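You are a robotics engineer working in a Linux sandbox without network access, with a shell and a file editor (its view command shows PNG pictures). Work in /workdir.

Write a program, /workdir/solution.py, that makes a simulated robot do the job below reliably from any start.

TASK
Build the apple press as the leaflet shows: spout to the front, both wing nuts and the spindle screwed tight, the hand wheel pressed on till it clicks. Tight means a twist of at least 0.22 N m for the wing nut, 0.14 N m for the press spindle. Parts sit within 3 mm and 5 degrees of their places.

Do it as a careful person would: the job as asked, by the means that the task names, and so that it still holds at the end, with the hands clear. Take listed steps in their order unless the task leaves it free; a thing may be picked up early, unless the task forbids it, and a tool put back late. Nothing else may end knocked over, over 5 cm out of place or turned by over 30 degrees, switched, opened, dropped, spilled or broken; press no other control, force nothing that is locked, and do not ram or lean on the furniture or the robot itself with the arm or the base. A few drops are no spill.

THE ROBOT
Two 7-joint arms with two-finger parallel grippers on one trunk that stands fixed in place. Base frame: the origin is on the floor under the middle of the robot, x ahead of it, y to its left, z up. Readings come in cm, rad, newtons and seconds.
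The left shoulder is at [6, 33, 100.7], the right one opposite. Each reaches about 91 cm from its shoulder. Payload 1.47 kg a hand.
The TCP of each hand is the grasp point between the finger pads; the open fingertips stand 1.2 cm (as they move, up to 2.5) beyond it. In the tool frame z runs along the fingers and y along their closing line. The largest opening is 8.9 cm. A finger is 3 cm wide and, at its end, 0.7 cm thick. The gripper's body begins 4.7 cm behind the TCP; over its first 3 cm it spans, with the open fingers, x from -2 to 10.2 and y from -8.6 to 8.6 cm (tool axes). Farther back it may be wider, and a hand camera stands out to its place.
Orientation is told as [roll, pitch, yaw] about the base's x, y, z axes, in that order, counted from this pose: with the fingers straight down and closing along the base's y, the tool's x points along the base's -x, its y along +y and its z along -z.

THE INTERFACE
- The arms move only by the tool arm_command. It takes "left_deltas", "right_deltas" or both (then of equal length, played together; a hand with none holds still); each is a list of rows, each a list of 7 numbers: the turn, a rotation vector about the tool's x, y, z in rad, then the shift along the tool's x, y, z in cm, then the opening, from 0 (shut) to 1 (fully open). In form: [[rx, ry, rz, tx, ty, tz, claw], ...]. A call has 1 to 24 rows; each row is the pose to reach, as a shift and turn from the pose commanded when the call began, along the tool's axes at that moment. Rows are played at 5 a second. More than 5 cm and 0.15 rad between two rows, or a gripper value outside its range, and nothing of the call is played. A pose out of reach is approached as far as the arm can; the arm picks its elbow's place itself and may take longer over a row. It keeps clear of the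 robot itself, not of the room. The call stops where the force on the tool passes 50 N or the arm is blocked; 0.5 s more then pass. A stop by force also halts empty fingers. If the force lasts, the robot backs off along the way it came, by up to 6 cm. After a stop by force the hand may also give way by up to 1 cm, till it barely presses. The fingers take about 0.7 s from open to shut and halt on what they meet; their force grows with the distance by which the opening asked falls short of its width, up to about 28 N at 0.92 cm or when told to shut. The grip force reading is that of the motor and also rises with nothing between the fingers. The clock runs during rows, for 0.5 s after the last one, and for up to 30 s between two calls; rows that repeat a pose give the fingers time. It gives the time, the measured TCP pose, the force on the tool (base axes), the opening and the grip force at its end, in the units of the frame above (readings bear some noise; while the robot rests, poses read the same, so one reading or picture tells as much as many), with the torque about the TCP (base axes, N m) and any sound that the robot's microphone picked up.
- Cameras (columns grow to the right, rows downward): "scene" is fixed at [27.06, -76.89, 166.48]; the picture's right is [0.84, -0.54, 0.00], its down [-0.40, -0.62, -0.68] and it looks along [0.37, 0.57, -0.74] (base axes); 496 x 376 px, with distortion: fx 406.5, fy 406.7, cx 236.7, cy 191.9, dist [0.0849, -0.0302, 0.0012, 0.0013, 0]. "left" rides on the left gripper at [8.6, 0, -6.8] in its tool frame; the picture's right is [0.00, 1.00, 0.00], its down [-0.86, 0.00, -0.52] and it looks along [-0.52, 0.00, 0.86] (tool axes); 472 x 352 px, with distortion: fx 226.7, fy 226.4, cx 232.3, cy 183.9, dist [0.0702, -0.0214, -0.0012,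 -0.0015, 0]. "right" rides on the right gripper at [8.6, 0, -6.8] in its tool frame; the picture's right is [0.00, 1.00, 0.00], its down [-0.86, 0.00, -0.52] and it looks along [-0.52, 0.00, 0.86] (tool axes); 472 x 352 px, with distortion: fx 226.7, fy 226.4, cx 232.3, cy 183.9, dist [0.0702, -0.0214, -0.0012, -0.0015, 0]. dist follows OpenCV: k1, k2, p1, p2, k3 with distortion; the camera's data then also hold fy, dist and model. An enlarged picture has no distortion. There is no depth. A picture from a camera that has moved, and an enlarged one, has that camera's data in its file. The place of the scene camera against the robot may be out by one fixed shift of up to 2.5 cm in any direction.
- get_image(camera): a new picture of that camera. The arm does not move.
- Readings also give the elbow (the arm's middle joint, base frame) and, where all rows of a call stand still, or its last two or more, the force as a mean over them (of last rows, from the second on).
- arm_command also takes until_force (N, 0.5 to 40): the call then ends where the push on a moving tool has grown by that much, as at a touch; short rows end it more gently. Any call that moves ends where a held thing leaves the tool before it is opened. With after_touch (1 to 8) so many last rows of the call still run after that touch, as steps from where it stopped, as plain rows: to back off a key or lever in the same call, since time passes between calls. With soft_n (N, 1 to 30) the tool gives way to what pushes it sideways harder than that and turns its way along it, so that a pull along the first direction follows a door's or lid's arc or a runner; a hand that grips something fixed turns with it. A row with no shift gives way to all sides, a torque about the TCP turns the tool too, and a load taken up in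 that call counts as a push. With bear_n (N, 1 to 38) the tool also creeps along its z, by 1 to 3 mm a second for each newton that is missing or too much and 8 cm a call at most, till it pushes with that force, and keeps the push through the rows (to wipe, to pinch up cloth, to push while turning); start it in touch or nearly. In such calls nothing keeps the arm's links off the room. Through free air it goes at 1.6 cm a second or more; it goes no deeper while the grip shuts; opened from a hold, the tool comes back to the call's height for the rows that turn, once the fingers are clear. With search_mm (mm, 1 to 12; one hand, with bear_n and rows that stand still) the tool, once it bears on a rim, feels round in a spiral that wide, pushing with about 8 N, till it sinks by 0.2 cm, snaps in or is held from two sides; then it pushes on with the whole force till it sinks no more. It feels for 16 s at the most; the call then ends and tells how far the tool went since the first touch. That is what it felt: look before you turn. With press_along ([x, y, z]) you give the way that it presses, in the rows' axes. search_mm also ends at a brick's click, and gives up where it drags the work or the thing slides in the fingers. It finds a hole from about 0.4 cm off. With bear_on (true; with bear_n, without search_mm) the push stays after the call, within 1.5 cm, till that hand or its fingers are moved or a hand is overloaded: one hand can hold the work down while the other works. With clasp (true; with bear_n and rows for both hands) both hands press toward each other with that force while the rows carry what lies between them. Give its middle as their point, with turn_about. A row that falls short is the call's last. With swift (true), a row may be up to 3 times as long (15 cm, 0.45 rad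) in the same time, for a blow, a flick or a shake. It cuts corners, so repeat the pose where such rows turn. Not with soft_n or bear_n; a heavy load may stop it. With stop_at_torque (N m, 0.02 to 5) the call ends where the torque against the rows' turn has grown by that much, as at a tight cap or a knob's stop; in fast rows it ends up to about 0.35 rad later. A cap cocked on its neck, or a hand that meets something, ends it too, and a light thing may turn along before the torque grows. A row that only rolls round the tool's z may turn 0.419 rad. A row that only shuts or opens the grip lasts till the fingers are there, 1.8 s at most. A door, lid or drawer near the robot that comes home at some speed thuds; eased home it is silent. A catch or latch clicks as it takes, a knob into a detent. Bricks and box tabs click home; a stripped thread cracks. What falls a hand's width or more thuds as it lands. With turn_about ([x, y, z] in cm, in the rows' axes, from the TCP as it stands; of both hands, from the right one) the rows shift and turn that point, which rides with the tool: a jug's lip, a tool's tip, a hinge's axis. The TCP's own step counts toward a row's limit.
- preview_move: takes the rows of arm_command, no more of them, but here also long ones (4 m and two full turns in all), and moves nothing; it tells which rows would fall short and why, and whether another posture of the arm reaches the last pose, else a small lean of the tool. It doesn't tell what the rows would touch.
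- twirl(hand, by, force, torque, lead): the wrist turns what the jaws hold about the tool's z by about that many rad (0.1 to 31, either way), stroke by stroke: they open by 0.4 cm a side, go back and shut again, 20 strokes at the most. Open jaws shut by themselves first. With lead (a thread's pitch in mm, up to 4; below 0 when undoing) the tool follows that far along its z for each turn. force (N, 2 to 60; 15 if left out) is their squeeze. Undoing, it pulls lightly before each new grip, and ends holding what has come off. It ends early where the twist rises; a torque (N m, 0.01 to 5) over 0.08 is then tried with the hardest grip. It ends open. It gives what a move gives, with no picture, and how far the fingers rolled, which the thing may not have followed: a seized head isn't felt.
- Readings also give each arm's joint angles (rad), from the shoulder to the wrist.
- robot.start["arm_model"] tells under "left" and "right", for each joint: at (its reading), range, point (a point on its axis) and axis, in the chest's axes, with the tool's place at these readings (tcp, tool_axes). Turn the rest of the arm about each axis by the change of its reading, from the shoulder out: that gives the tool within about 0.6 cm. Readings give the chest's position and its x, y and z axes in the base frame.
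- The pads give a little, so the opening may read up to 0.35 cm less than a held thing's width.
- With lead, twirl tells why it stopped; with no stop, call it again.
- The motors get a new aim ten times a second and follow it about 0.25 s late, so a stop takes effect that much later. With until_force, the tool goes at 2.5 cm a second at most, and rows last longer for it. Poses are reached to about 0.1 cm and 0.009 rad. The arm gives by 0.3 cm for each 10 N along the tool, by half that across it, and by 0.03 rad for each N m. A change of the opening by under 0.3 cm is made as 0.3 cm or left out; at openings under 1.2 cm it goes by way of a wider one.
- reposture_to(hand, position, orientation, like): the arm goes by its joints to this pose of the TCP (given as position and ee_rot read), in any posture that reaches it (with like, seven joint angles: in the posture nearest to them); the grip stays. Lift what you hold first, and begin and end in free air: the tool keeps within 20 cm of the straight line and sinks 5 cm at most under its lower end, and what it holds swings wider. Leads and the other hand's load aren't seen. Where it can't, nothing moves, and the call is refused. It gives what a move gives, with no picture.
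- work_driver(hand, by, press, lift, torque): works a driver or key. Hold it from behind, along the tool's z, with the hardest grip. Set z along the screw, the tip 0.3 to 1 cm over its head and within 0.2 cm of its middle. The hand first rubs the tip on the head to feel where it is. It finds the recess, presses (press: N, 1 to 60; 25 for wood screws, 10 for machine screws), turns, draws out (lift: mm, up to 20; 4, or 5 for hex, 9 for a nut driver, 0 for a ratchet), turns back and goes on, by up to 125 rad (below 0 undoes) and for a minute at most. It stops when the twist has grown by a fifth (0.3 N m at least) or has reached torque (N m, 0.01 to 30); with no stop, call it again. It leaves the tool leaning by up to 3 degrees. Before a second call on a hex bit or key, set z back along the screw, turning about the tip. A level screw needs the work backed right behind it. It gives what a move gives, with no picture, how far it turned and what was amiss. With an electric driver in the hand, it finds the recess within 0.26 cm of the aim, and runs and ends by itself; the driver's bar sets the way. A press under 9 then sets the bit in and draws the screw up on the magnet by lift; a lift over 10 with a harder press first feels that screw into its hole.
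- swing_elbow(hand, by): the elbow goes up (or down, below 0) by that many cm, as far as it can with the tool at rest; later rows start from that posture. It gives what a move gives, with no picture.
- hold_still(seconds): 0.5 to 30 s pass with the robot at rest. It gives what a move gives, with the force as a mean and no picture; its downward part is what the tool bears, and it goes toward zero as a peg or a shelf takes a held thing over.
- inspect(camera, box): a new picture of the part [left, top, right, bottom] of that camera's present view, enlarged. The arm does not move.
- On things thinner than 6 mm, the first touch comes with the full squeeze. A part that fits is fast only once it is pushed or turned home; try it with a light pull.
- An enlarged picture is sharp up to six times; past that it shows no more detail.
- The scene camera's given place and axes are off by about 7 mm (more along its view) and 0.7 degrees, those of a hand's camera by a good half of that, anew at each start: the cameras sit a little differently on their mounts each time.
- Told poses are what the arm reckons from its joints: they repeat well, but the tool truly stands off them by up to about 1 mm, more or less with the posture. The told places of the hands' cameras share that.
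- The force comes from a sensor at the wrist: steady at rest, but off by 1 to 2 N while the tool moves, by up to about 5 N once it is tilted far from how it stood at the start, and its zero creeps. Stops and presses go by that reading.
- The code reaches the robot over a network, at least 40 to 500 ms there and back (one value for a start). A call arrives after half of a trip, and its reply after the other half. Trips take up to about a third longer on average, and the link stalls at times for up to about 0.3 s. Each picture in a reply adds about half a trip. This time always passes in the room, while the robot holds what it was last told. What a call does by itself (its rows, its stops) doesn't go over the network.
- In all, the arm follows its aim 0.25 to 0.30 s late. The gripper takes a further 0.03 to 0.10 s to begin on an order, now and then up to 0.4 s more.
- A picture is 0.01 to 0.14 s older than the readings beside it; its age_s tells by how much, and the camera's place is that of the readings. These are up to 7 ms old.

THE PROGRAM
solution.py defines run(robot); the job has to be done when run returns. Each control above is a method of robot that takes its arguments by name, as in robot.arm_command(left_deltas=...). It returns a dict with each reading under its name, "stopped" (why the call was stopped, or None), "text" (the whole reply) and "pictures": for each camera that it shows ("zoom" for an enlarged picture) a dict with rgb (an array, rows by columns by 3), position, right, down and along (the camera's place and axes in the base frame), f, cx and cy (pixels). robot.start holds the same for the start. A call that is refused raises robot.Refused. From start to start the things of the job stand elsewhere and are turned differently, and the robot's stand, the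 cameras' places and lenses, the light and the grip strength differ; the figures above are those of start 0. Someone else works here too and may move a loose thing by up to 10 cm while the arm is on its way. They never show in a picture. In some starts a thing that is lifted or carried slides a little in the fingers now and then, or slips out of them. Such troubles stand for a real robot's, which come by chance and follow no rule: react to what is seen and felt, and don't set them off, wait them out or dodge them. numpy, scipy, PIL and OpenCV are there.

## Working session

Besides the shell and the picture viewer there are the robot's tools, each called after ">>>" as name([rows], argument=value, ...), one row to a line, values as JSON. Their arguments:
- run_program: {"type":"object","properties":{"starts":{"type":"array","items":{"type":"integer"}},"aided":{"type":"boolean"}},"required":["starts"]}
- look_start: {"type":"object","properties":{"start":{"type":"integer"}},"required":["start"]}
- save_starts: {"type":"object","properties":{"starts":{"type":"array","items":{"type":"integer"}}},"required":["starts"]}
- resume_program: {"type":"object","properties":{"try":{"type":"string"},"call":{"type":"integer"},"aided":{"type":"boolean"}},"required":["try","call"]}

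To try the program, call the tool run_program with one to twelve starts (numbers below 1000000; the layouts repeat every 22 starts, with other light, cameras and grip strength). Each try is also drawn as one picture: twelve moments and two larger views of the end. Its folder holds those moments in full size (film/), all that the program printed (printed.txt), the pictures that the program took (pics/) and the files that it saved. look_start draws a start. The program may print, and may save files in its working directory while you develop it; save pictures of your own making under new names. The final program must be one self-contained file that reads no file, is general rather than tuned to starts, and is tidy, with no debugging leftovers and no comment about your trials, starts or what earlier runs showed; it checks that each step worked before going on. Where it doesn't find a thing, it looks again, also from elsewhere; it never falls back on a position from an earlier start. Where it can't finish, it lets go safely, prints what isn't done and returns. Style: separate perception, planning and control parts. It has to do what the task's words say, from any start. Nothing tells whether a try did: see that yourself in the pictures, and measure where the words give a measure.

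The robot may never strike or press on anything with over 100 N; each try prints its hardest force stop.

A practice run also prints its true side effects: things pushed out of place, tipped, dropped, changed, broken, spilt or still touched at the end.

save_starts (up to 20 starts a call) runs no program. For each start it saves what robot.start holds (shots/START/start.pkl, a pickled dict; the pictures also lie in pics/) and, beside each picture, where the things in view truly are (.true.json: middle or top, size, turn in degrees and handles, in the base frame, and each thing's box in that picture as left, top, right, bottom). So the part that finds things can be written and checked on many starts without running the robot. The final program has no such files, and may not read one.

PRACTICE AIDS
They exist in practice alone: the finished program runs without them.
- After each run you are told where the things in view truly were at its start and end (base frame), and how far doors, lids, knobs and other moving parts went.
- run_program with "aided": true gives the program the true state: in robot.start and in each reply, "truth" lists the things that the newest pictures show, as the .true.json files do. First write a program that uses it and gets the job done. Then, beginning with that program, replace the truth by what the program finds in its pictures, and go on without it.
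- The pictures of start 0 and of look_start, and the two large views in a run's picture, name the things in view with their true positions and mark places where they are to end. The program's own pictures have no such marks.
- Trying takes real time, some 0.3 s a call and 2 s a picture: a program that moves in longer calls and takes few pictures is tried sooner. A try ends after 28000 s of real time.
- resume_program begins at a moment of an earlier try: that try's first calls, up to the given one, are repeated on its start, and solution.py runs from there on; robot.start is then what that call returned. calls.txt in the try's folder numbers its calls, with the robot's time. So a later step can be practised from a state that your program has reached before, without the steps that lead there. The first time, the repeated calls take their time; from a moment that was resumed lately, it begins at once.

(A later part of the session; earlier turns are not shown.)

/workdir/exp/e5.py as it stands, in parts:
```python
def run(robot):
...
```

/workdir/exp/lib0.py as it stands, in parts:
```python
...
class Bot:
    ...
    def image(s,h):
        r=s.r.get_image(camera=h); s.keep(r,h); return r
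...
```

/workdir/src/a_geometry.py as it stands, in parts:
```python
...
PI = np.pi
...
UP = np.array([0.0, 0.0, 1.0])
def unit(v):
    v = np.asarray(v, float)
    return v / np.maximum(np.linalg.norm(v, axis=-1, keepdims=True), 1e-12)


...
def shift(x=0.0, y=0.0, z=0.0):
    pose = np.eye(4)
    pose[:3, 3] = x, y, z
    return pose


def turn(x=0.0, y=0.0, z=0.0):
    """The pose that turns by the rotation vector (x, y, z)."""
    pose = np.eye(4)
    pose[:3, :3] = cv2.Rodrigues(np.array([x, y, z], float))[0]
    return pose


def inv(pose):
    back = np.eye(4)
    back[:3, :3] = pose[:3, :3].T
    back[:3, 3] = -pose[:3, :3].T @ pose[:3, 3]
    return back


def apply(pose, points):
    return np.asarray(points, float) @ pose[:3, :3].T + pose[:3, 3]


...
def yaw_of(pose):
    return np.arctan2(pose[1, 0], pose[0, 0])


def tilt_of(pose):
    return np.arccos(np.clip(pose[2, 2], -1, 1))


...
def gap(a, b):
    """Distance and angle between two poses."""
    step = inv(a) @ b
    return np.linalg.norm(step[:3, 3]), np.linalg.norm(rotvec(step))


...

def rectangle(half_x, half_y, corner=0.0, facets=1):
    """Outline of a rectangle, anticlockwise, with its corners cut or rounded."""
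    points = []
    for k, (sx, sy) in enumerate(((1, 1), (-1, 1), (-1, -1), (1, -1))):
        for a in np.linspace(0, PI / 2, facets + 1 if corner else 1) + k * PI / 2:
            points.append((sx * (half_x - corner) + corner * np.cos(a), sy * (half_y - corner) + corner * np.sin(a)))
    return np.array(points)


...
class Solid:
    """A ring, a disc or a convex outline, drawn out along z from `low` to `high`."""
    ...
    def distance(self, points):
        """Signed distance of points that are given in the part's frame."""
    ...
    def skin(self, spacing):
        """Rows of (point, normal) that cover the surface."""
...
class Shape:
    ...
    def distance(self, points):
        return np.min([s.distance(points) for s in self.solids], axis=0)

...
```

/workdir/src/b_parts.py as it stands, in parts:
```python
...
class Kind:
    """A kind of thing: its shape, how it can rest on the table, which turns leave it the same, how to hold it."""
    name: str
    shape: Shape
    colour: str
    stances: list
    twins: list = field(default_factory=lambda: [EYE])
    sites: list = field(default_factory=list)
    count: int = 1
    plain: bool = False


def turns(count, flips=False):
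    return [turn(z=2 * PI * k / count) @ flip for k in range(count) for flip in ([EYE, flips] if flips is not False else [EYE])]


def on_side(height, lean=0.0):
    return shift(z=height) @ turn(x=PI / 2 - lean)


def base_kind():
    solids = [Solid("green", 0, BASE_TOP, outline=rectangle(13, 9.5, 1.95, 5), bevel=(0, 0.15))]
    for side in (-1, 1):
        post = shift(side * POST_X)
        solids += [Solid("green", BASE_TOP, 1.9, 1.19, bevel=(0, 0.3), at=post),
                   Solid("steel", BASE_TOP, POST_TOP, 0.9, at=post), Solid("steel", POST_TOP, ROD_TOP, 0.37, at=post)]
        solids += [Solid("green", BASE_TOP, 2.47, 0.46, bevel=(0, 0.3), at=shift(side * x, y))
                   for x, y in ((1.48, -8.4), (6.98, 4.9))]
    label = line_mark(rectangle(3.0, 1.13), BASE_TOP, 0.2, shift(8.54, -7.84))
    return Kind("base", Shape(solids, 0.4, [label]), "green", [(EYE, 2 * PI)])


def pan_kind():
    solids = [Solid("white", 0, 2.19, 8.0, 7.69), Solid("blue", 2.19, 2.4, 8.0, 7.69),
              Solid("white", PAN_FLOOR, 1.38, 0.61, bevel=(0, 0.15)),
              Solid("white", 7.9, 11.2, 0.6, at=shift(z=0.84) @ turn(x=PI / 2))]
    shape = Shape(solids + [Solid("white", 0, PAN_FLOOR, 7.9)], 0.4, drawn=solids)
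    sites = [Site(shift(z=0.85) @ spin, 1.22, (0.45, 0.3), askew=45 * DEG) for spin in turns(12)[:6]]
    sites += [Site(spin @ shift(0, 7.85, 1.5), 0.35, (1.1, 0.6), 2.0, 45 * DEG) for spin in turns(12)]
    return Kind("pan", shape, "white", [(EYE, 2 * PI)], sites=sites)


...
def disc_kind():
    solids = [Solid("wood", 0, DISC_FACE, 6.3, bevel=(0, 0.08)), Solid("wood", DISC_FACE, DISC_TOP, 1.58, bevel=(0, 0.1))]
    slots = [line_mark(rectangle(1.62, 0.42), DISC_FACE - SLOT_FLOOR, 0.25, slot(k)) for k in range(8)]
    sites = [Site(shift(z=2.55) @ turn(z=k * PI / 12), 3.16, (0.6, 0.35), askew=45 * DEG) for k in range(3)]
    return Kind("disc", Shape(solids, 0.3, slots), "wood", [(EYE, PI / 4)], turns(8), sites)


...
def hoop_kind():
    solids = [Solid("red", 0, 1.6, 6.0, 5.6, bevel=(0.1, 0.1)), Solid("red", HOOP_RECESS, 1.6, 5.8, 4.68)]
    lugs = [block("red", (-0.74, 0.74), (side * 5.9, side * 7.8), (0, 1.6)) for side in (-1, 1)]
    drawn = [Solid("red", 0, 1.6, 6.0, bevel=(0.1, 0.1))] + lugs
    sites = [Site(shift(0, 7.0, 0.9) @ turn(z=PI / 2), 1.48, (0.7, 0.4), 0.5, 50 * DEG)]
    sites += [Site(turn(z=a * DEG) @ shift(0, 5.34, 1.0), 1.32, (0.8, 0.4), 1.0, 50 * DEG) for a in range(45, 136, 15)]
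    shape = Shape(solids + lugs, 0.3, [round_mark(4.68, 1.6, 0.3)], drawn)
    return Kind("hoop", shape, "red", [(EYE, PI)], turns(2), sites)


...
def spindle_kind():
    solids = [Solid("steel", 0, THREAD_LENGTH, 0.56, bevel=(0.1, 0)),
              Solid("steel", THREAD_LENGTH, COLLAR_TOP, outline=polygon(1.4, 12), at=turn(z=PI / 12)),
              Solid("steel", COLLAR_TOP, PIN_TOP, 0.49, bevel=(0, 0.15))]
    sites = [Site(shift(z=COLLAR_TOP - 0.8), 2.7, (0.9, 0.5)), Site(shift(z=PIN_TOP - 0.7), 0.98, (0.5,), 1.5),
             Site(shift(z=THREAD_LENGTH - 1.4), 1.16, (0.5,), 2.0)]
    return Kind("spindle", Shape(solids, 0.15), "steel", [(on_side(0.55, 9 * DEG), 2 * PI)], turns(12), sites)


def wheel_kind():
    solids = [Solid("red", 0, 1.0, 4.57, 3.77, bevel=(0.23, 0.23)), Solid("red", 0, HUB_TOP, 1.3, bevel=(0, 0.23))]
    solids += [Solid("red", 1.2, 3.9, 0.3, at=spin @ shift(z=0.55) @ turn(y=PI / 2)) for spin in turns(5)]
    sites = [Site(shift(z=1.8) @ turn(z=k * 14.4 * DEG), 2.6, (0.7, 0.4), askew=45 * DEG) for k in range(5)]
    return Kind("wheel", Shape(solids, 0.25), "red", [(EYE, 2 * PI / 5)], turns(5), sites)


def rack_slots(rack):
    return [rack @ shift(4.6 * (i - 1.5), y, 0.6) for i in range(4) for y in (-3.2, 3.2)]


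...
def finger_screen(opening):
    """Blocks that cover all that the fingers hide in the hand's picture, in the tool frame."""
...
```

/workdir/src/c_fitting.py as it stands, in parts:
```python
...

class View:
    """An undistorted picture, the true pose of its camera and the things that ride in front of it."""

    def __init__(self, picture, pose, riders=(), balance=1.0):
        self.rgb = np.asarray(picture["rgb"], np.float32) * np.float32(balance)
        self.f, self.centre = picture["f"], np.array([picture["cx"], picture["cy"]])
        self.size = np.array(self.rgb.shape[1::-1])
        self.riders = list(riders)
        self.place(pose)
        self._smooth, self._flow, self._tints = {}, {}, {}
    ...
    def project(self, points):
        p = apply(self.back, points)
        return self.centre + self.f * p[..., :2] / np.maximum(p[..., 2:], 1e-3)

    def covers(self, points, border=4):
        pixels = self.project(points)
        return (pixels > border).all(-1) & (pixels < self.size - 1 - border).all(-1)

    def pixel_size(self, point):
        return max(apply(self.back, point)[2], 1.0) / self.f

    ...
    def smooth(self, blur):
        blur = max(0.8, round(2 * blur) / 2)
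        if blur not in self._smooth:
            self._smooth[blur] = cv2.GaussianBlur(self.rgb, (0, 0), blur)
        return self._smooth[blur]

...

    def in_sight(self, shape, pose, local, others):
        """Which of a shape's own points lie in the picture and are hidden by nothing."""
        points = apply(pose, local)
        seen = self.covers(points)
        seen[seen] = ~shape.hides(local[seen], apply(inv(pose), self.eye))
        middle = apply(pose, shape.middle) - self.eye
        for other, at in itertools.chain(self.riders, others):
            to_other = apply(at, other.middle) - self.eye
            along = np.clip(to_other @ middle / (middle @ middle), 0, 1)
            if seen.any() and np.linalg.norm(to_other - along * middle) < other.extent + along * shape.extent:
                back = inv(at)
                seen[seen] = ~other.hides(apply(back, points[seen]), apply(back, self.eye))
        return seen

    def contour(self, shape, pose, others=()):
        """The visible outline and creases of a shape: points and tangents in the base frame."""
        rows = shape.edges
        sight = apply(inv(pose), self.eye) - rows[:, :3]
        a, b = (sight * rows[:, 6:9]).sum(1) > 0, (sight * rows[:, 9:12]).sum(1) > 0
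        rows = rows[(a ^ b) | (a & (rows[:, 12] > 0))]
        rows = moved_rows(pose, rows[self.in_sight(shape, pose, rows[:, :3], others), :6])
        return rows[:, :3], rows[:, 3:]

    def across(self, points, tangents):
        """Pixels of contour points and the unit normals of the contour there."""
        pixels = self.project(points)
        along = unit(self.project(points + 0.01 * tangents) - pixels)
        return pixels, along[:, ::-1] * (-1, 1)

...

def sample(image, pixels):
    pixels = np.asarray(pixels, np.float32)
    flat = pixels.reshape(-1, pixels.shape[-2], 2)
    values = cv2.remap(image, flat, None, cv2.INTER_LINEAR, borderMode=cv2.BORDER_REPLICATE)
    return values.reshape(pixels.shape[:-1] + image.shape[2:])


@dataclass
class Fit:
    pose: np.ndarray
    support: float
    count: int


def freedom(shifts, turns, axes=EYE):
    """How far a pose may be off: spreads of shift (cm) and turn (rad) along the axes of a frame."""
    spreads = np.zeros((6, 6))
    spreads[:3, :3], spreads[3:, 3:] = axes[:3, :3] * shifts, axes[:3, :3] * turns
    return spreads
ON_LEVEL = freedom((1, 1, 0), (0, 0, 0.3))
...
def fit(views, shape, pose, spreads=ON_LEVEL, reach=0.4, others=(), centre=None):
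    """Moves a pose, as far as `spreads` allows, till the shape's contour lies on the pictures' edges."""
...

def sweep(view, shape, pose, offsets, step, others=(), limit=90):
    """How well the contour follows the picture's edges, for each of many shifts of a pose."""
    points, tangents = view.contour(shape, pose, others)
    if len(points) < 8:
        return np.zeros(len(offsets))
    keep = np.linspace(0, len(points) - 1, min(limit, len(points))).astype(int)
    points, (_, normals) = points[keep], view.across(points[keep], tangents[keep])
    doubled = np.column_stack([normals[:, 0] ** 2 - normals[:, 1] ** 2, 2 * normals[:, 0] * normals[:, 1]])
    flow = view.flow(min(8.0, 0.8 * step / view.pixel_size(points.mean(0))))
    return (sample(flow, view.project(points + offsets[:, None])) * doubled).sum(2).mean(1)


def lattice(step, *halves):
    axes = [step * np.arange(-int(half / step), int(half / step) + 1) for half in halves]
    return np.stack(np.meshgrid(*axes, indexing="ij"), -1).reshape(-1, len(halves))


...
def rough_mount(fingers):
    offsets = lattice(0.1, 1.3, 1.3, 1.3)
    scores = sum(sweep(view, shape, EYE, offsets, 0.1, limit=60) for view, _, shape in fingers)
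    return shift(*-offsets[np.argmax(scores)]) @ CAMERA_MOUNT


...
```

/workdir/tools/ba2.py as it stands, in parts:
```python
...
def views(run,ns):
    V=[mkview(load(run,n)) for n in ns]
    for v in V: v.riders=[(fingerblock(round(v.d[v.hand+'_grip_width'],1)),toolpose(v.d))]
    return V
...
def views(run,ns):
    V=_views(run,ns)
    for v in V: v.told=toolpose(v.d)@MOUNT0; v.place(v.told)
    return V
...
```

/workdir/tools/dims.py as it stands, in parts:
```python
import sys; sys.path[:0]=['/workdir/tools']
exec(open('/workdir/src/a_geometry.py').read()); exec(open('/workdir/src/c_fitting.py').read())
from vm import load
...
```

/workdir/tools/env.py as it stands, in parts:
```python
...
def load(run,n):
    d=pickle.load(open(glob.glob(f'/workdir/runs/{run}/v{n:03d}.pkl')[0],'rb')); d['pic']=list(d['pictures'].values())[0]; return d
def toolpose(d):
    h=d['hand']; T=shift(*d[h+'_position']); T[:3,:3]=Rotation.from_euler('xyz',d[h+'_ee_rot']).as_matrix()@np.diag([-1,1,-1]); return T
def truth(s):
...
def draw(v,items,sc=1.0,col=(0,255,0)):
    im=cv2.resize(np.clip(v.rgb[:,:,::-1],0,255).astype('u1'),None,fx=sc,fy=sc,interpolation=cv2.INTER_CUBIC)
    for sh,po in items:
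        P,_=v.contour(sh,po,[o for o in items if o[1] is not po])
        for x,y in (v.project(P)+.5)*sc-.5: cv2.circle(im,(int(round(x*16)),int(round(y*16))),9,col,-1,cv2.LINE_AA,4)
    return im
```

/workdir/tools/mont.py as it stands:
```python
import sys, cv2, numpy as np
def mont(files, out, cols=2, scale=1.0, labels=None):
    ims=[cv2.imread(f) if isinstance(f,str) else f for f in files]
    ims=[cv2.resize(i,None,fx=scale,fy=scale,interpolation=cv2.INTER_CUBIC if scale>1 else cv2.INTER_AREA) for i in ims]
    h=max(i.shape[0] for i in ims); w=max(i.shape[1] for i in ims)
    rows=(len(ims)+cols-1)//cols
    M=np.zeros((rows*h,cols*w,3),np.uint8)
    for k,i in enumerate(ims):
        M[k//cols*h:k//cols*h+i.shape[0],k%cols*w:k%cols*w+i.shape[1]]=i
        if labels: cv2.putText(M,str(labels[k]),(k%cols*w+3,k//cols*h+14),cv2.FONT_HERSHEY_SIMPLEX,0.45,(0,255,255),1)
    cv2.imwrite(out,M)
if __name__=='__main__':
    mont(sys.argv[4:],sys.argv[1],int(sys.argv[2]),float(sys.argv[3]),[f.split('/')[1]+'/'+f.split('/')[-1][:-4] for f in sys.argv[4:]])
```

View /workdir/v/a.png

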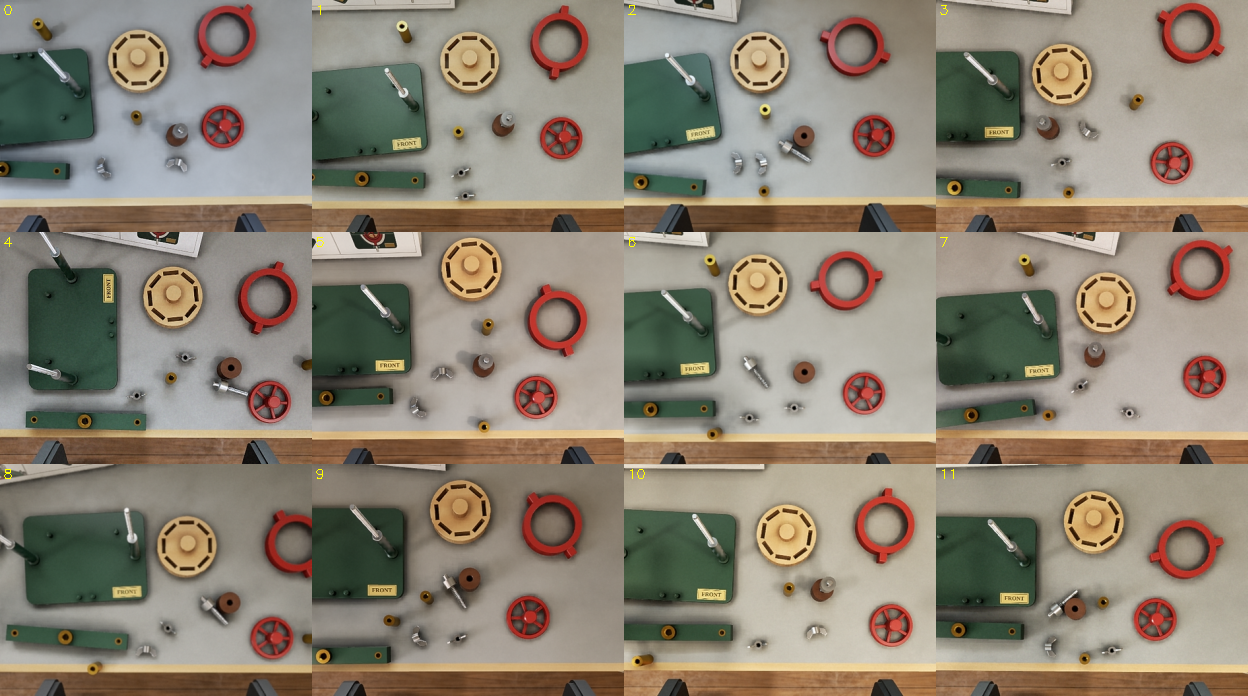

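```bash
cd /workdir; python3 - <<'E'
import re
s=open('src/c_fitting.py').read()
s=s.replace('''class View:
    """An undistorted''','''TABLE_GREY = 150.0


def ramp(value, zero, one):
    return np.clip((value - zero) / (one - zero), 0, 1)


class View:
    """An undistorted''')
s=s.replace('''    def in_sight(self, shape, pose, local, others):''','''    def tint(self, colour):
        """Per pixel, from 0 to 1, how much it looks like a material."""
        if not self._tints:
            logs = np.log(self.smooth(1.0) / TABLE_GREY + 0.03)
            red, yellow, light = logs[..., 0] - logs[..., 1], logs[..., 1] - logs[..., 2], logs.mean(2)
            grey = ramp(np.hypot(red, yellow), 0.2, 0.1)
            busy = cv2.GaussianBlur(np.abs(light - cv2.GaussianBlur(light, (0, 0), 3)), (0, 0), 2)
            self._tints = {
                "table": grey * ramp(light, -0.9, -0.6),
                "white": grey * ramp(light, 0.0, 0.15),
                "steel": grey * ramp(busy, 0.015, 0.05),
                "green": ramp(red, -0.08, -0.2),
                "red": ramp(red, 0.25, 0.45) * ramp(red - 2 * yellow, 0, 0.25),
                "brown": ramp(red, 0.12, 0.25) * ramp(light, -0.1, -0.35) * ramp(yellow - red, 0.2, 0.0),
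                "wood": ramp(yellow, 0.08, 0.17) * ramp(yellow, 0.75, 0.55) * ramp(red, -0.05, 0.03) * ramp(light, -0.8, -0.5),
                "brass": ramp(yellow, 0.2, 0.4) * ramp(yellow - red, 0.1, 0.25)}
        return self._tints[colour]

    def in_sight(self, shape, pose, local, others):''')
s=s.replace('''    def across(self, points''','''    def faces(self, kind, pose, others=()):
        """Points on the visible faces of a part that have its main colour."""
        shape = kind.shape
        facing = (unit(apply(inv(pose), self.eye) - shape.points) * shape.skin[:, 3:]).sum(1) > 0.25
        local = shape.inner[facing & (shape.colours == kind.colour)]
        return apply(pose, local[self.in_sight(shape, pose, local, others)])

    def across(self, points''')
s=s.replace('''    keep = np.linspace(0, len(points) - 1, min(limit, len(points))).astype(int)
    points, (_, normals) = points[keep], view.across(points[keep], tangents[keep])
''','''    points = thinned(points, limit)
    _, normals = view.across(points, thinned(tangents, limit))
''')
open('src/c_fitting.py','w').write(s)
s=open('src/a_geometry.py').read()
s=s.replace('''def rectangle(half_x''','''def thinned(rows, limit):
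    return rows[np.linspace(0, len(rows) - 1, min(limit, len(rows))).astype(int)]


def rectangle(half_x''')
open('src/a_geometry.py','w').write(s)
s=open('src/c_fitting.py').read()
s=s.replace("local = shape.inner[","local = shape.points[")
open('src/c_fitting.py','w').write(s)
E
cat > src/d_finding.py <<'E'


# ======================================================================================
# Perception: finding the table and the things on it
# ======================================================================================

LEAST_MERIT = 0.42


@dataclass(eq=False)
class Thing:
    kind: Kind
    pose: np.ndarray
    placed: bool = False

    @property
    def body(self):
        return self.kind.shape, self.pose

    @property
    def middle(self):
        return apply(self.pose, self.kind.shape.middle)


def bodies(things, but=()):
    return [thing.body for thing in things if thing not in but]


def white_balance(pictures):
    """Gains that turn the commonest near-grey colour of the pictures, the table's, into TABLE_GREY."""
    pixels = np.vstack([cv2.blur(np.asarray(p["rgb"], np.float32), (4, 4))[::4, ::4].reshape(-1, 3) for p in pictures])
    logs = np.log(pixels[pixels.min(1) > 50])
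    hue, centre = logs - logs.mean(1, keepdims=True), np.zeros(3)
    for window in (0.25, 0.15, 0.08, 0.05, 0.05):
        near = np.linalg.norm(hue - centre, axis=1) < window
        centre = np.median(hue[near], axis=0)
    return TABLE_GREY / np.exp(centre + np.median(logs[near].mean(1)))


def table_outline(views, level):
    """The convex outline of the grey table top, as far as the views show it."""
    step, corner = 0.5, np.array([25.0, -110.0])
    cells = corner + step * np.stack(np.mgrid[:170, :400], -1)
    points = np.dstack([cells, np.full(cells.shape[:2], level)])
    grey = np.max([sample(v.tint("table"), v.project(points)) * v.covers(points) for v in views], axis=0)
    mask = cv2.morphologyEx((grey > 0.7).astype(np.uint8), cv2.MORPH_OPEN, np.ones((5, 5), np.uint8))
    _, labels, stats, _ = cv2.connectedComponentsWithStats(mask, connectivity=4)
    top = cells[labels == 1 + np.argmax(stats[1:, cv2.CC_STAT_AREA])].astype(np.float32)
    return cv2.approxPolyDP(cv2.convexHull(top), 0.5, True)[:, 0].astype(float)


def unexplained(view, others):
    """1 where the picture shows none of the known things, else 0."""
    mask = np.ones(view.size[::-1], np.float32)
    for shape, pose in others:
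        for solid in shape.solids:
            rim = thinned(solid.outline, 24)
            corners = apply(pose @ solid.at, [(*p, z) for p in rim for z in (solid.low, solid.high)])
            if apply(view.back, corners)[:, 2].min() > 2:
                hull = cv2.convexHull(np.clip(view.project(corners), -4000, 4000).astype(np.int32))
                cv2.fillConvexPoly(mask, hull, 0)
    return cv2.erode(mask, np.ones((5, 5), np.uint8))


def colour_share(views, kind, pose, others=()):
    tints = [np.zeros(0)]
    for view in views:
        points = view.faces(kind, pose, others)
        if len(points):
            tints.append(sample(view.tint(kind.colour), view.project(points)[None])[0])
    tints = np.concatenate(tints)
    return tints.sum() / max(len(tints), 5)


def merit(views, kind, found, others=()):
    """From 0 to 1, how well a fitted part agrees with the pictures in outline and colour."""
    return found.support * ramp(colour_share(views, kind, found.pose, others), 0.1, 0.5)


def guesses(view, kind, cells, step, others):
    """Likely poses of a part that rests on the table at one of the cells, as (score, pose, period)."""
    shape, found = kind.shape, []
    tint = view.tint(kind.colour) * unexplained(view, others)
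    for stance, period in kind.stances:
        middle = apply(stance, shape.middle)
        stance = shift(-middle[0], -middle[1]) @ stance
        radius = np.linalg.norm(apply(stance, shape.points)[:, :2], axis=1).max()
        inside = cells[view.covers(cells + UP * middle[2], 10)]
        if not len(inside):
            continue
        window = 1 + 2 * int(radius / view.pixel_size(inside.mean(0)))
        share = sample(cv2.blur(tint, (window, window)), view.project(inside + UP * middle[2])[None])[0]
        inside = inside[share > max(0.03, 0.3 * share.max())]
        tiles = np.floor(inside[:, :2] / max(9.0, 2 * radius)) @ (1, 1000)
        for tile in np.unique(tiles):
            spots = inside[tiles == tile]
            centre, best = spots.mean(0), []
            for yaw in np.linspace(0, period, 1 + int(period * radius / (1.3 * step)), endpoint=False):
                pose = shift(*centre) @ turn(z=yaw) @ stance
                faces = thinned(view.faces(kind, pose), 24)
                if len(faces) < 3:
                    continue
                colour = sample(tint, view.project(faces + (spots - centre)[:, None])).mean(1)
                near = np.flatnonzero(colour > max(0.2, 0.6 * colour.max()))
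                if len(near):
                    scores = sweep(view, shape, pose, spots[near] - centre, step) * ramp(colour[near], 0.1, 0.7)
                    best += [(scores[k], shift(*spots[near[k]] - centre) @ pose, period) for k in np.argsort(-scores)[:8]]
            found += distinct(best, shape, 0.5 * radius)[:4]
    return found


def distinct(scored, shape, distance):
    """The best of (score, pose, ...) entries, without those that lie where a better one does."""
    kept = []
    for entry in sorted(scored, key=lambda e: -e[0]):
        middle = apply(entry[1], shape.middle)
        if all(np.linalg.norm(middle - apply(k[1], shape.middle)) > distance for k in kept):
            kept.append(entry)
    return kept


def settle(views, kind, pose, period, reach, others):
    """Fits a part where it stands, trying all its turns about its own upright axis."""
    found = fit(views, kind.shape, pose, ON_LEVEL, reach, others)
    if period and tilt_of(pose) < 0.1:
        radius = np.linalg.norm(kind.shape.points[:, :2], axis=1).max()
        yaws = np.linspace(0, period, 2 * int(1 + period * radius / 0.7), endpoint=False)
        scores = [sum(sweep(v, kind.shape, found.pose @ turn(z=yaw), np.zeros((1, 3)), 0.3, others, 999)[0]
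                      for v in views[:2]) for yaw in yaws]
        turned = fit(views, kind.shape, found.pose @ turn(z=yaws[np.argmax(scores)]), ON_LEVEL, 0.3, others)
        found = max(found, turned, key=lambda f: f.support)
    return found


def showing(views, point):
    """The views that show a point, the sharpest first."""
    return sorted((v for v in views if v.covers(point, 12)), key=lambda v: v.pixel_size(point))


def overlaps(shape, pose, others, depth=0.45):
    points = apply(pose, thinned(shape.points, 150))
    return any(np.linalg.norm(apply(at, other.middle) - apply(pose, shape.middle)) < other.extent + shape.extent
               and other.distance(apply(inv(at), points)).min() < -depth for other, at in others)


def search(views, kind, area, level, others, count=1):
    """Up to `count` parts of a kind that rest on the table within an area, as (merit, pose), the best first."""
    step = float(np.clip(kind.shape.extent / 12, 0.25, 0.9))
    (x0, y0), (x1, y1) = area.outline.min(0), area.outline.max(0)
    cells = np.stack(np.meshgrid(np.arange(x0 - 2, x1 + 2, step), np.arange(y0 - 2, y1 + 2, step), level), -1).reshape(-1, 3)
    cells = cells[area.distance(cells) < 2]
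    scored = [guess for view in views for guess in guesses(view, kind, cells, step, others)]
    found = []
    for stance, _ in kind.stances:
        alike = [g for g in scored if abs(g[1][2, 2] - stance[2, 2]) + abs(g[1][2, 0] - stance[2, 0]) < 0.01]
        for score, pose, period in distinct(alike, kind.shape, 0.3 * kind.shape.extent)[:2 * count + 1]:
            seen = showing(views, apply(pose, kind.shape.middle))[:3]
            if score > 0.12 and not overlaps(kind.shape, pose, others, 1.0):
                fitted = settle(seen, kind, pose, period, 1.2 * step, others)
                found.append((merit(seen, kind, fitted, others), fitted.pose))
    kept = []
    for value, pose in distinct(found, kind.shape, 0.5 * kind.shape.extent):
        if value > LEAST_MERIT and not overlaps(kind.shape, pose, others + [(kind.shape, p) for _, p in kept]):
            kept.append((value, pose))
    return kept[:count]


def sockets(kind, things):
    """The poses in which a rack or holder keeps parts of this kind."""
    if kind.name == "stave":
        return [pose for thing in things if thing.kind.name == "rack" for pose in rack_slots(thing.pose)]
    if kind.name == "spindle":
        return [thing.pose @ shift(z=HOLDER_FLOOR) for thing in things if thing.kind.name == "holder"]
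    return []


def search_sockets(views, kind, things):
    """The parts of a kind that stand in their rack or holder, as (merit, pose)."""
    others, found = bodies(things), []
    free = [pose for pose in sockets(kind, things) if not overlaps(kind.shape, pose, bodies(t for t in things if t.kind is kind), 0.2)]
    for pose in free:
        seen = showing(views, apply(pose, kind.shape.middle))[:3]
        around = others + [(kind.shape, p) for p in free if p is not pose]
        fitted = settle(seen, kind, pose, PI / 6 if kind.name == "spindle" else 0, 0.3, around)
        if gap(fitted.pose, pose)[0] < 0.8:
            found.append((merit(seen, kind, fitted, around), fitted.pose))
    return [entry for entry in found if entry[0] > LEAST_MERIT]


def find_things(views, area, level, known=(), kinds=KINDS):
    """Looks for all parts of the given kinds that are not among the known ones, the large ones first."""
    things = list(known)
    for kind in (KINDS[name] for name in kinds):
        for stage in ("sockets", "table"):
            missing = kind.count - sum(thing.kind is kind for thing in things)
            if missing > 0:
                found = (search_sockets(views, kind, things) if stage == "sockets"
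                         else search(views, kind, area, level, bodies(things), missing))
                things += [Thing(kind, pose) for _, pose in sorted(found, key=lambda e: -e[0])[:missing]]
    return things[len(known):]
E
cat > tools/det.py <<'E'
exec(open('/workdir/tools/env.py').read())
M=pickle.load(open('/workdir/v/mounts.pkl','rb'))
def survey(s,ns=(0,3,6,12)):
    D={n:load(f'007_start{s}',n) for n in (0,1,2,3,4,5,6,7,8,12,13,14)}
    bal={h:white_balance([D[n]['pic'] for n in (0,3,6,12) if D[n]['hand']==h]) for h in('left','right')}
    V={n:View(d['pic'],toolpose(d)@M[s,d['hand']],[(finger_screen(8.88),toolpose(d))],bal[d['hand']]) for n,d in D.items()}
    return V
if __name__=='__main__':
  ims=[]
  for s in map(int,sys.argv[2:]):
    V=survey(s); t0=time.time()
    ov=[V[n] for n in (0,3,6,12)]
    area=Solid('table',0,74,outline=table_outline(ov,74.0))
    vs=ov if sys.argv[1]=='o' else list(V.values()) if sys.argv[1]=='a' else [v for v in V.values() if v not in ov]
    things=[]; line=''; T=truth(s)
    for name,kind in KINDS.items():
        t1=time.time()
        f=search_sockets(vs,kind,things)
        if len(f)<kind.count: f+=search(vs,kind,area,74.0,bodies(things)+[(kind.shape,p) for _,p in f],kind.count-len(f))
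        line+=f' {name}'+('!!MISSING' if len(f)<kind.count else '')
        for m,p in f:
            things.append(Thing(kind,p)); tt=[P for k,P in T if k==name]
            e=min([min(np.abs(apply(P@S,kind.shape.points[::7])-apply(p,kind.shape.points[::7])).max() for S in (kind.twins if name not in('plate','spacer') else [inv(P)@shift(*P[:3,3])@turn(z=yaw_of(p))])) for P in tt]) if tt else 0
            line+=' %.2f'%m+('L' if tilt_of(p)>.5 else '')+(' ERR%.1f'%e if e>.35 else '')
        line+='(%.0fs)'%(time.time()-t1) if time.time()-t1>2 else ''
    print(s,'%.0fs'%(time.time()-t0),len(area.outline),line,flush=True)
    pickle.dump(([(t.kind.name,t.pose) for t in things],area.outline),open(f'/workdir/v/world{s}.pkl','wb'))
    cv2.imwrite(f'/workdir/v/det{s}.png',draw(V[4],bodies(things),1.0))
E
python3 tools/det.py o 0 2 4 & python3 tools/det.py o 7 8 11; wait
```

```text
Traceback (most recent call last):
  File "/workdir/tools/det.py", line 19, in <module>
    if len(f)<kind.count: f+=search(vs,kind,area,74.0,bodies(things)+[(kind.shape,p) for _,p in f],kind.count-len(f))
                             ~~~~~~^^^^^^^^^^^^^^^^^^^^^^^^^^^^^^^^^^^^^^^^^^^^^^^^^^^^^^^^^^^^^^^^^^^^^^^^^^^^^^^^^^
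  File "/workdir/src/d_finding.py", line 152, in search
    scored = [guess for view in views for guess in guesses(view, kind, cells, step, others)]
                                                   ~~~~~~~^^^^^^^^^^^^^^^^^^^^^^^^^^^^^^^^^
  File "/workdir/src/d_finding.py", line 92, in guesses
    share = sample(cv2.blur(tint, (window, window)), view.project(inside + UP * middle[2])[None])[0]
            ~~~~~~^^^^^^^^^^^^^^^^^^^^^^^^^^^^^^^^^^^^^^^^^^^^^^^^^^^^^^^^^^^^^^^^^^^^^^^^^^^^^^^
  File "/workdir/src/c_fitting.py", line 150, in sample
    values = cv2.remap(image, flat, None, cv2.INTER_LINEAR, borderMode=cv2.BORDER_REPLICATE)
cv2.error: OpenCV(4.12.0) /io/opencv/modules/imgproc/src/imgwarp.cpp:1713: error: (-215:Assertion failed) dst.cols < SHRT_MAX && dst.rows < SHRT_MAX && src.cols < SHRT_MAX && src.rows < SHRT_MAX in function 'remap'

Traceback (most recent call last):
  File "/workdir/tools/det.py", line 19, in <module>
    if len(f)<kind.count: f+=search(vs,kind,area,74.0,bodies(things)+[(kind.shape,p) for _,p in f],kind.count-len(f))
                             ~~~~~~^^^^^^^^^^^^^^^^^^^^^^^^^^^^^^^^^^^^^^^^^^^^^^^^^^^^^^^^^^^^^^^^^^^^^^^^^^^^^^^^^^
  File "/workdir/src/d_finding.py", line 152, in search
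    scored = [guess for view in views for guess in guesses(view, kind, cells, step, others)]
                                                   ~~~~~~~^^^^^^^^^^^^^^^^^^^^^^^^^^^^^^^^^
  File "/workdir/src/d_finding.py", line 92, in guesses
    share = sample(cv2.blur(tint, (window, window)), view.project(inside + UP * middle[2])[None])[0]
            ~~~~~~^^^^^^^^^^^^^^^^^^^^^^^^^^^^^^^^^^^^^^^^^^^^^^^^^^^^^^^^^^^^^^^^^^^^^^^^^^^^^^^
  File "/workdir/src/c_fitting.py", line 150, in sample
    values = cv2.remap(image, flat, None, cv2.INTER_LINEAR, borderMode=cv2.BORDER_REPLICATE)
cv2.error: OpenCV(4.12.0) /io/opencv/modules/imgproc/src/imgwarp.cpp:1713: error: (-215:Assertion failed) dst.cols < SHRT_MAX && dst.rows < SHRT_MAX && src.cols < SHRT_MAX && src.rows < SHRT_MAX in function 'remap'
```

```bash
cd /workdir; python3 - <<'E'
s=open('src/c_fitting.py').read()
a=s.index('def sample(image'); b=s.index('@dataclass\nclass Fit')
s=s[:a]+'''def sample(image, pixels):
    """The picture's values at pixels that are given in an array of any shape."""
    flat = np.asarray(pixels, np.float32).reshape(-1, 2)
    sheet = np.pad(flat, ((0, 256 - len(flat) % 256), (0, 0))).reshape(-1, 256, 2)
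    values = cv2.remap(image, sheet, None, cv2.INTER_LINEAR, borderMode=cv2.BORDER_REPLICATE)
    return values.reshape((-1,) + image.shape[2:])[:len(flat)].reshape(pixels.shape[:-1] + image.shape[2:])


'''+s[b:]
open('src/c_fitting.py','w').write(s)
s=open('src/d_finding.py').read()
s=s.replace("view.project(points)[None])[0]","view.project(points))").replace("view.project(inside + UP * middle[2])[None])[0]","view.project(inside + UP * middle[2]))")
open('src/d_finding.py','w').write(s)
E
python3 tools/det.py o 0 2 4 & python3 tools/det.py o 7 8 11; wait
```

```text
0 103s 4  base 0.68(20s) beam 0.85(5s) pan 0.67 ERR22.1(23s) disc 0.87(3s) hoop 0.80(4s) wheel 0.77 plate 0.81(16s) rack 0.89(3s) stave 0.83 0.86 0.83 0.85 0.93 0.99 0.84 0.98 holder 0.74 spacer 0.88 0.87(3s) spindle 0.65 nut!!MISSING(22s)
7 124s 4  base!!MISSING(26s) beam 0.77(5s) pan 0.86(26s) disc 0.87(4s) hoop 0.81(3s) wheel 0.78 plate 0.76(18s) rack 0.94(3s) stave 0.79 0.79 0.90 0.84 0.91 0.87 0.98 0.99 holder 0.74 spacer 0.90 0.89(4s) spindle 0.72 nut!!MISSING(32s)
2 133s 5  base 0.71(19s) beam 0.86(4s) pan 0.73(22s) disc 0.86(4s) hoop 0.79(3s) wheel 0.74 plate 0.72(18s) rack 0.68(3s) stave 0.81 0.48 ERR0.6 0.78 0.91 0.66L ERR90.1 0.66L ERR90.1 0.47L ERR90.7 0.43L ERR20.4(17s) holder 0.88 spacer 0.86 0.85(3s) spindle!!MISSING(14s) nut!!MISSING(24s)
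8 129s 4  base 0.62(24s) beam 0.85(5s) pan 0.79(25s) disc 0.82(3s) hoop 0.78(3s) wheel 0.77 plate 0.66(18s) rack 0.87(3s) stave 0.85 0.94 0.90 0.90 0.91 0.92 0.91 0.94 holder 0.83 spacer 0.81 0.79 spindle!!MISSING(14s) nut!!MISSING(28s)
4 135s 4  base 0.71(25s) beam 0.79(5s) pan 0.81 ERR22.4(28s) disc 0.91(4s) hoop 0.83(3s) wheel 0.74 plate 0.66(18s) rack 0.89(3s) stave 0.78 0.94 0.88 0.89 0.89 0.94 0.89 0.96 holder 0.91 spacer 0.92 0.88(3s) spindle!!MISSING(19s) nut!!MISSING(25s)
11 122s 4  base 0.60(22s) beam 0.89(4s) pan 0.65(21s) disc 0.87(3s) hoop 0.81(3s) wheel 0.76 plate 0.64(16s) rack 0.76(3s) stave 0.81 0.82 ERR0.6 0.80 0.79 ERR0.4 0.98 0.99 0.99 0.88 holder 0.75 spacer 0.83 0.83(4s) spindle!!MISSING(19s) nut!!MISSING 0.57(24s)
```

```bash
cd /workdir; python3 - <<'E'
s=open('src/c_fitting.py').read()
s=s.replace('''    def contour(self, shape, pose, others=()):''','''    def contour(self, shape, pose, others=(), limit=400):''')
s=s.replace("        rows = rows[(a ^ b) | (a & (rows[:, 12] > 0))]\n","        rows = thinned(rows[(a ^ b) | (a & (rows[:, 12] > 0))], limit)\n")
s=s.replace("limit=400):\n        \"\"\"The visible outline","limit=2000):\n        \"\"\"The visible outline")
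s=s.replace("def faces(self, kind, pose, others=()):","def faces(self, kind, pose, others=(), limit=200):")
s=s.replace("local = shape.points[facing & (shape.colours == kind.colour)]","local = thinned(shape.points[facing & (shape.colours == kind.colour)], limit)")
a=s.index('def sweep('); b=s.index('def lattice')
s=s[:a]+'''def sweep(view, shape, pose, offsets, step, others=(), limit=150):
    """Per shift of a pose and per contour point, from -1 to 1, how well it follows an edge of the picture."""
    points, tangents = view.contour(shape, pose, others, limit)
    if len(points) < 8:
        return np.zeros((len(offsets), 1))
    _, normals = view.across(points, tangents)
    doubled = np.column_stack([normals[:, 0] ** 2 - normals[:, 1] ** 2, 2 * normals[:, 0] * normals[:, 1]])
    flow = view.flow(min(8.0, 0.8 * step / view.pixel_size(points.mean(0))))
    pixels = view.project(points + offsets[:, None])
    return (sample(flow, pixels) * doubled).sum(2) * ((pixels > 0) & (pixels < view.size)).all(2)


'''+s[b:]
s=s.replace("sweep(view, shape, EYE, offsets, 0.1, limit=60) for","sweep(view, shape, EYE, offsets, 0.1, limit=90).mean(1) for")
s=s.replace('''    count: int

''','''    count: int

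    @property
    def evidence(self):
        return (self.support - 0.3) * self.count

''')
open('src/c_fitting.py','w').write(s)
s=open('src/d_finding.py').read()
s=s.replace('''        radius = np.linalg.norm(apply(stance, shape.points)[:, :2], axis=1).max()
        inside''','''        footprint = apply(stance, shape.points)[:, :2]
        radius = np.linalg.norm(footprint, axis=1).max()
        filled = min(cv2.contourArea(cv2.convexHull(footprint.astype(np.float32))), 20 * radius) / (2 * radius) ** 2
        inside''')
s=s.replace("share > max(0.03, 0.3 * share.max())","share > 0.3 * max(filled, share.max())")
s=s.replace("faces = thinned(view.faces(kind, pose), 24)","faces = view.faces(kind, pose, limit=40)")
s=s.replace("spots[near] - centre, step) * ramp","spots[near] - centre, step).mean(1) * ramp")
s=s.replace('''[sum(sweep(v, kind.shape, found.pose @ turn(z=yaw), np.zeros((1, 3)), 0.3, others, 999)[0]
                      for''','''[sum((sweep(v, kind.shape, found.pose @ turn(z=yaw), np.zeros((1, 3)), 0.3, others, 2000) - 0.1).sum()
                      for''')
s=s.replace("key=lambda f: f.support)","key=lambda f: f.evidence)")
open('src/d_finding.py','w').write(s)
E
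cat > /tmp/p.py <<'E'
__name__='x'
exec(open('/workdir/tools/det.py').read())
import cProfile,pstats
V=survey(7); ov=[V[n] for n in (0,3,6,12)]
area=Solid('table',0,74,outline=table_outline(ov,74.0)); print(area.outline)
def f():
    for k in('base','pan'):
        t=time.time(); print(k,[(m,p[:3,3],yaw_of(p)/DEG) for m,p in search(ov,KINDS[k],area,74.0,[])],time.time()-t)
cProfile.run('f()','/tmp/prof'); pstats.Stats('/tmp/prof').sort_stats('cumtime').print_stats(18)
for k,K in KINDS.items(): print(k,len(K.shape.edges),len(K.shape.points),end='; ')
E
python3 /tmp/p.py | cut -c1-170
```

```text
[[ 93.5  48. ]
 [ 51.   48. ]
 [ 51.  -78. ]
 [ 94.  -78. ]]
base [(np.float64(0.7155796450603963), array([ 70.921, -16.129,  74.   ]), np.float64(-85.53668753603824))] 19.266857862472534
pan [(np.float64(0.8615359749328045), array([75.816, 10.46 , 74.   ]), np.float64(-90.33357915510808))] 19.943719148635864
Mon Dec 28 18:44:34 2026    /tmp/prof

         6821089 function calls (6821083 primitive calls) in 39.212 seconds

   Ordered by: cumulative time
   List reduced from 265 to 18 due to restriction <18>

   ncalls  tottime  percall  cumtime  percall filename:lineno(function)
        1    0.000    0.000   39.212   39.212 {built-in method builtins.exec}
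        1    0.000    0.000   39.212   39.212 <string>:1(<module>)
        1    0.000    0.000   39.212   39.212 /tmp/p.py:6(f)
        2    0.003    0.001   39.210   19.605 /workdir/src/d_finding.py:148(search)
     6014    1.170    0.000   27.610    0.005 /workdir/src/c_fitting.py:217(sweep)
     6314    2.320    0.000   21.986    0.003 /workdir/src/c_fitting.py:95(contour)
     9609    0.581    0.000   21.512    0.002 /workdir/src/c_fitting.py:81(in_sight)
        8    0.706    0.088   20.144    2.518 /workdir/src/d_finding.py:80(guesses)
    19218    0.442    0.000   19.283    0.001 /workdir/src/a_geometry.py:251(hides)
        6    0.010    0.002   19.002    3.167 /workdir/src/d_finding.py:124(settle)
   148053    9.351    0.000   18.741    0.000 /workdir/src/a_geometry.py:162(hides)
     1734    0.033    0.000   16.399    0.009 {built-in method builtins.sum}
     4302    0.064    0.000   16.365    0.004 /workdir/src/d_finding.py:130(<genexpr>)
   594732    8.854    0.000    8.854    0.000 {method 'reduce' of 'numpy.ufunc' objects}
     3295    0.414    0.000    5.060    0.002 /workdir/src/c_fitting.py:104(faces)
   459787    3.675    0.000    3.799    0.000 /workdir/src/a_geometry.py:53(apply)
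   159815    0.127    0.000    3.451    0.000 {method 'sum' of 'numpy.ndarray' objects}


base 8224 2608; beam 674 898; pan 2856 1771; disc 1516 1172; hoop 1162 1224; wheel 6108 1097; plate 2592 1120; rack 308 872; stave 448 512; holder 1172 482; spacer 2132 4
```

```bash
cd /workdir; python3 - <<'E'
s=open('src/b_parts.py').read()
s=s.replace('''    """A kind of thing: its shape, how it can rest on the table, which turns leave it the same, how to hold it."""''','''    """A kind of thing.

    `stances` are the ways it can rest on the table, each with the range of yaws that change its outline much;
    `spins` are turns about its own axis that show only in details, and `twins` are turns that leave it the same.
    """''')
s=s.replace("    plain: bool = False\n","    spins: list = field(default_factory=list)\n")
s=s.replace('''def on_side(''','''def spins(period, step=3):
    return [turn(z=a * DEG) for a in np.arange(0, period, step)]


def on_side(''')
s=s.replace('''"green", [(EYE, 2 * PI)])''','''"green", [(EYE, PI)], spins=turns(2))''')
s=s.replace('''"white", [(EYE, 2 * PI)], sites=sites)''','''"white", [(EYE, 0)], sites=sites, spins=spins(360))''')
s=s.replace('''"wood", [(EYE, PI / 4)], turns(8), sites)''','''"wood", [(EYE, 0)], turns(8), sites, spins=spins(45))''')
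s=s.replace('''"red", [(EYE, PI)], turns(2), sites)''','''"red", [(EYE, 0)], turns(2), sites, spins=spins(180))''')
s=s.replace('''"red", [(EYE, 2 * PI / 5)], turns(5), sites)''','''"red", [(EYE, 0)], turns(5), sites, spins=spins(72, 4))''')
s=s.replace('''2 * PI)], turns(12), sites)''','''2 * PI)], turns(12), sites, spins=spins(30, 5))''')
open('src/b_parts.py','w').write(s)
s=open('src/d_finding.py').read()
a=s.index('def settle('); b=s.index('def showing')
s=s[:a]+'''def settle(views, kind, pose, reach, others):
    """Fits a part where it rests, trying all its turns about its own axis."""
    found = fit(views, kind.shape, pose, ON_LEVEL, reach, others)
    if kind.spins:
        scores = [sum((sweep(view, kind.shape, found.pose @ spin, np.zeros((1, 3)), 0.4, others, 2000) - 0.1).sum()
                      for view in views[:2]) for spin in kind.spins]
        found = fit(views, kind.shape, found.pose @ kind.spins[np.argmax(scores)], ON_LEVEL, 0.3, others)
    return found


'''+s[b:]
s=s.replace("as (score, pose, period).","as (score, pose).").replace("@ pose, period) for k","@ pose) for k")
s=s.replace("for score, pose, period in distinct","for score, pose in distinct").replace("settle(seen, kind, pose, period, 1.2","settle(seen, kind, pose, 1.2")
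s=s.replace('''settle(seen, kind, pose, PI / 6 if kind.name == "spindle" else 0, 0.3, around)''','''settle(seen, kind, pose, 0.3, around)''')
s=s.replace("if score > 0.12 and not","if score > max(0.1, 0.45 * best) and not").replace("    found = []\n    for stance, _ in","    best, found = max((score for score, _ in scored), default=0), []\n    for stance, _ in")
s=s.replace("(score, pose, ...) entries","(score, pose) entries")
open('src/d_finding.py','w').write(s)
E
python3 tools/det.py o 0 2 4 & python3 tools/det.py o 7 8 11; wait; python3 tools/mont.py v/a.png 3 1 v/det0.png v/det2.png v/det4.png v/det7.png v/det8.png v/det11.png
```

```text
0 47s 4  base 0.68(4s) beam 0.84 pan 0.67 disc 0.87 hoop 0.80 wheel 0.77 plate 0.81(13s) rack 0.89 stave 0.83 0.86 0.83 0.85 0.93 0.99 0.84 0.98 holder 0.74 spacer 0.88 0.87(3s) spindle 0.64 nut!!MISSING(20s)
7 55s 4  base 0.72(5s) beam 0.77 pan 0.86(2s) disc 0.88 hoop 0.81 wheel 0.78 plate 0.76(15s) rack 0.94 stave 0.79 0.79 0.90 0.84 0.91 0.87 0.98 0.99 holder 0.74 spacer 0.90 0.89(3s) spindle 0.72 nut 0.55 0.46(23s)
2 63s 5  base 0.72(4s) beam 0.86 pan 0.72(2s) disc 0.86 hoop 0.79 wheel 0.74 plate 0.72(16s) rack 0.90 stave 0.81 0.82 0.89 0.97 0.93 0.98 0.94 0.91 holder 0.88 spacer 0.86 0.85(4s) spindle!!MISSING(14s) nut!!MISSING(17s)
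8 65s 4  base 0.62(4s) beam 0.85 pan 0.49 ERR17.3(2s) disc 0.82 hoop 0.78 wheel 0.76 plate 0.66(17s) rack 0.87(2s) stave 0.85 0.94 0.90 0.90 0.91 0.92 0.91 0.94 holder 0.83 spacer 0.82 0.79 spindle!!MISSING(12s) nut!!MISSING 0.53L(20s)
4 78s 4  base 0.71(3s) beam 0.79 pan!!MISSING(2s) disc 0.91 hoop 0.83 wheel 0.74 plate 0.66(11s) rack 0.89 stave 0.78 0.95 0.88 0.89 0.89 0.94 0.89 0.96 holder 0.91 spacer 0.92 0.88(3s) spindle!!MISSING(22s) nut!!MISSING(32s)
11 73s 4  base 0.60(3s) beam 0.89 pan 0.65 disc 0.87 hoop 0.81 wheel 0.76 plate 0.64(14s) rack 0.76(2s) stave 0.81 0.82 ERR0.6 0.80 0.79 ERR0.4 0.98 0.99 0.99 0.88 holder 0.75 spacer 0.83 0.83(4s) spindle!!MISSING(21s) nut!!MISSING 0.57(23s)
```

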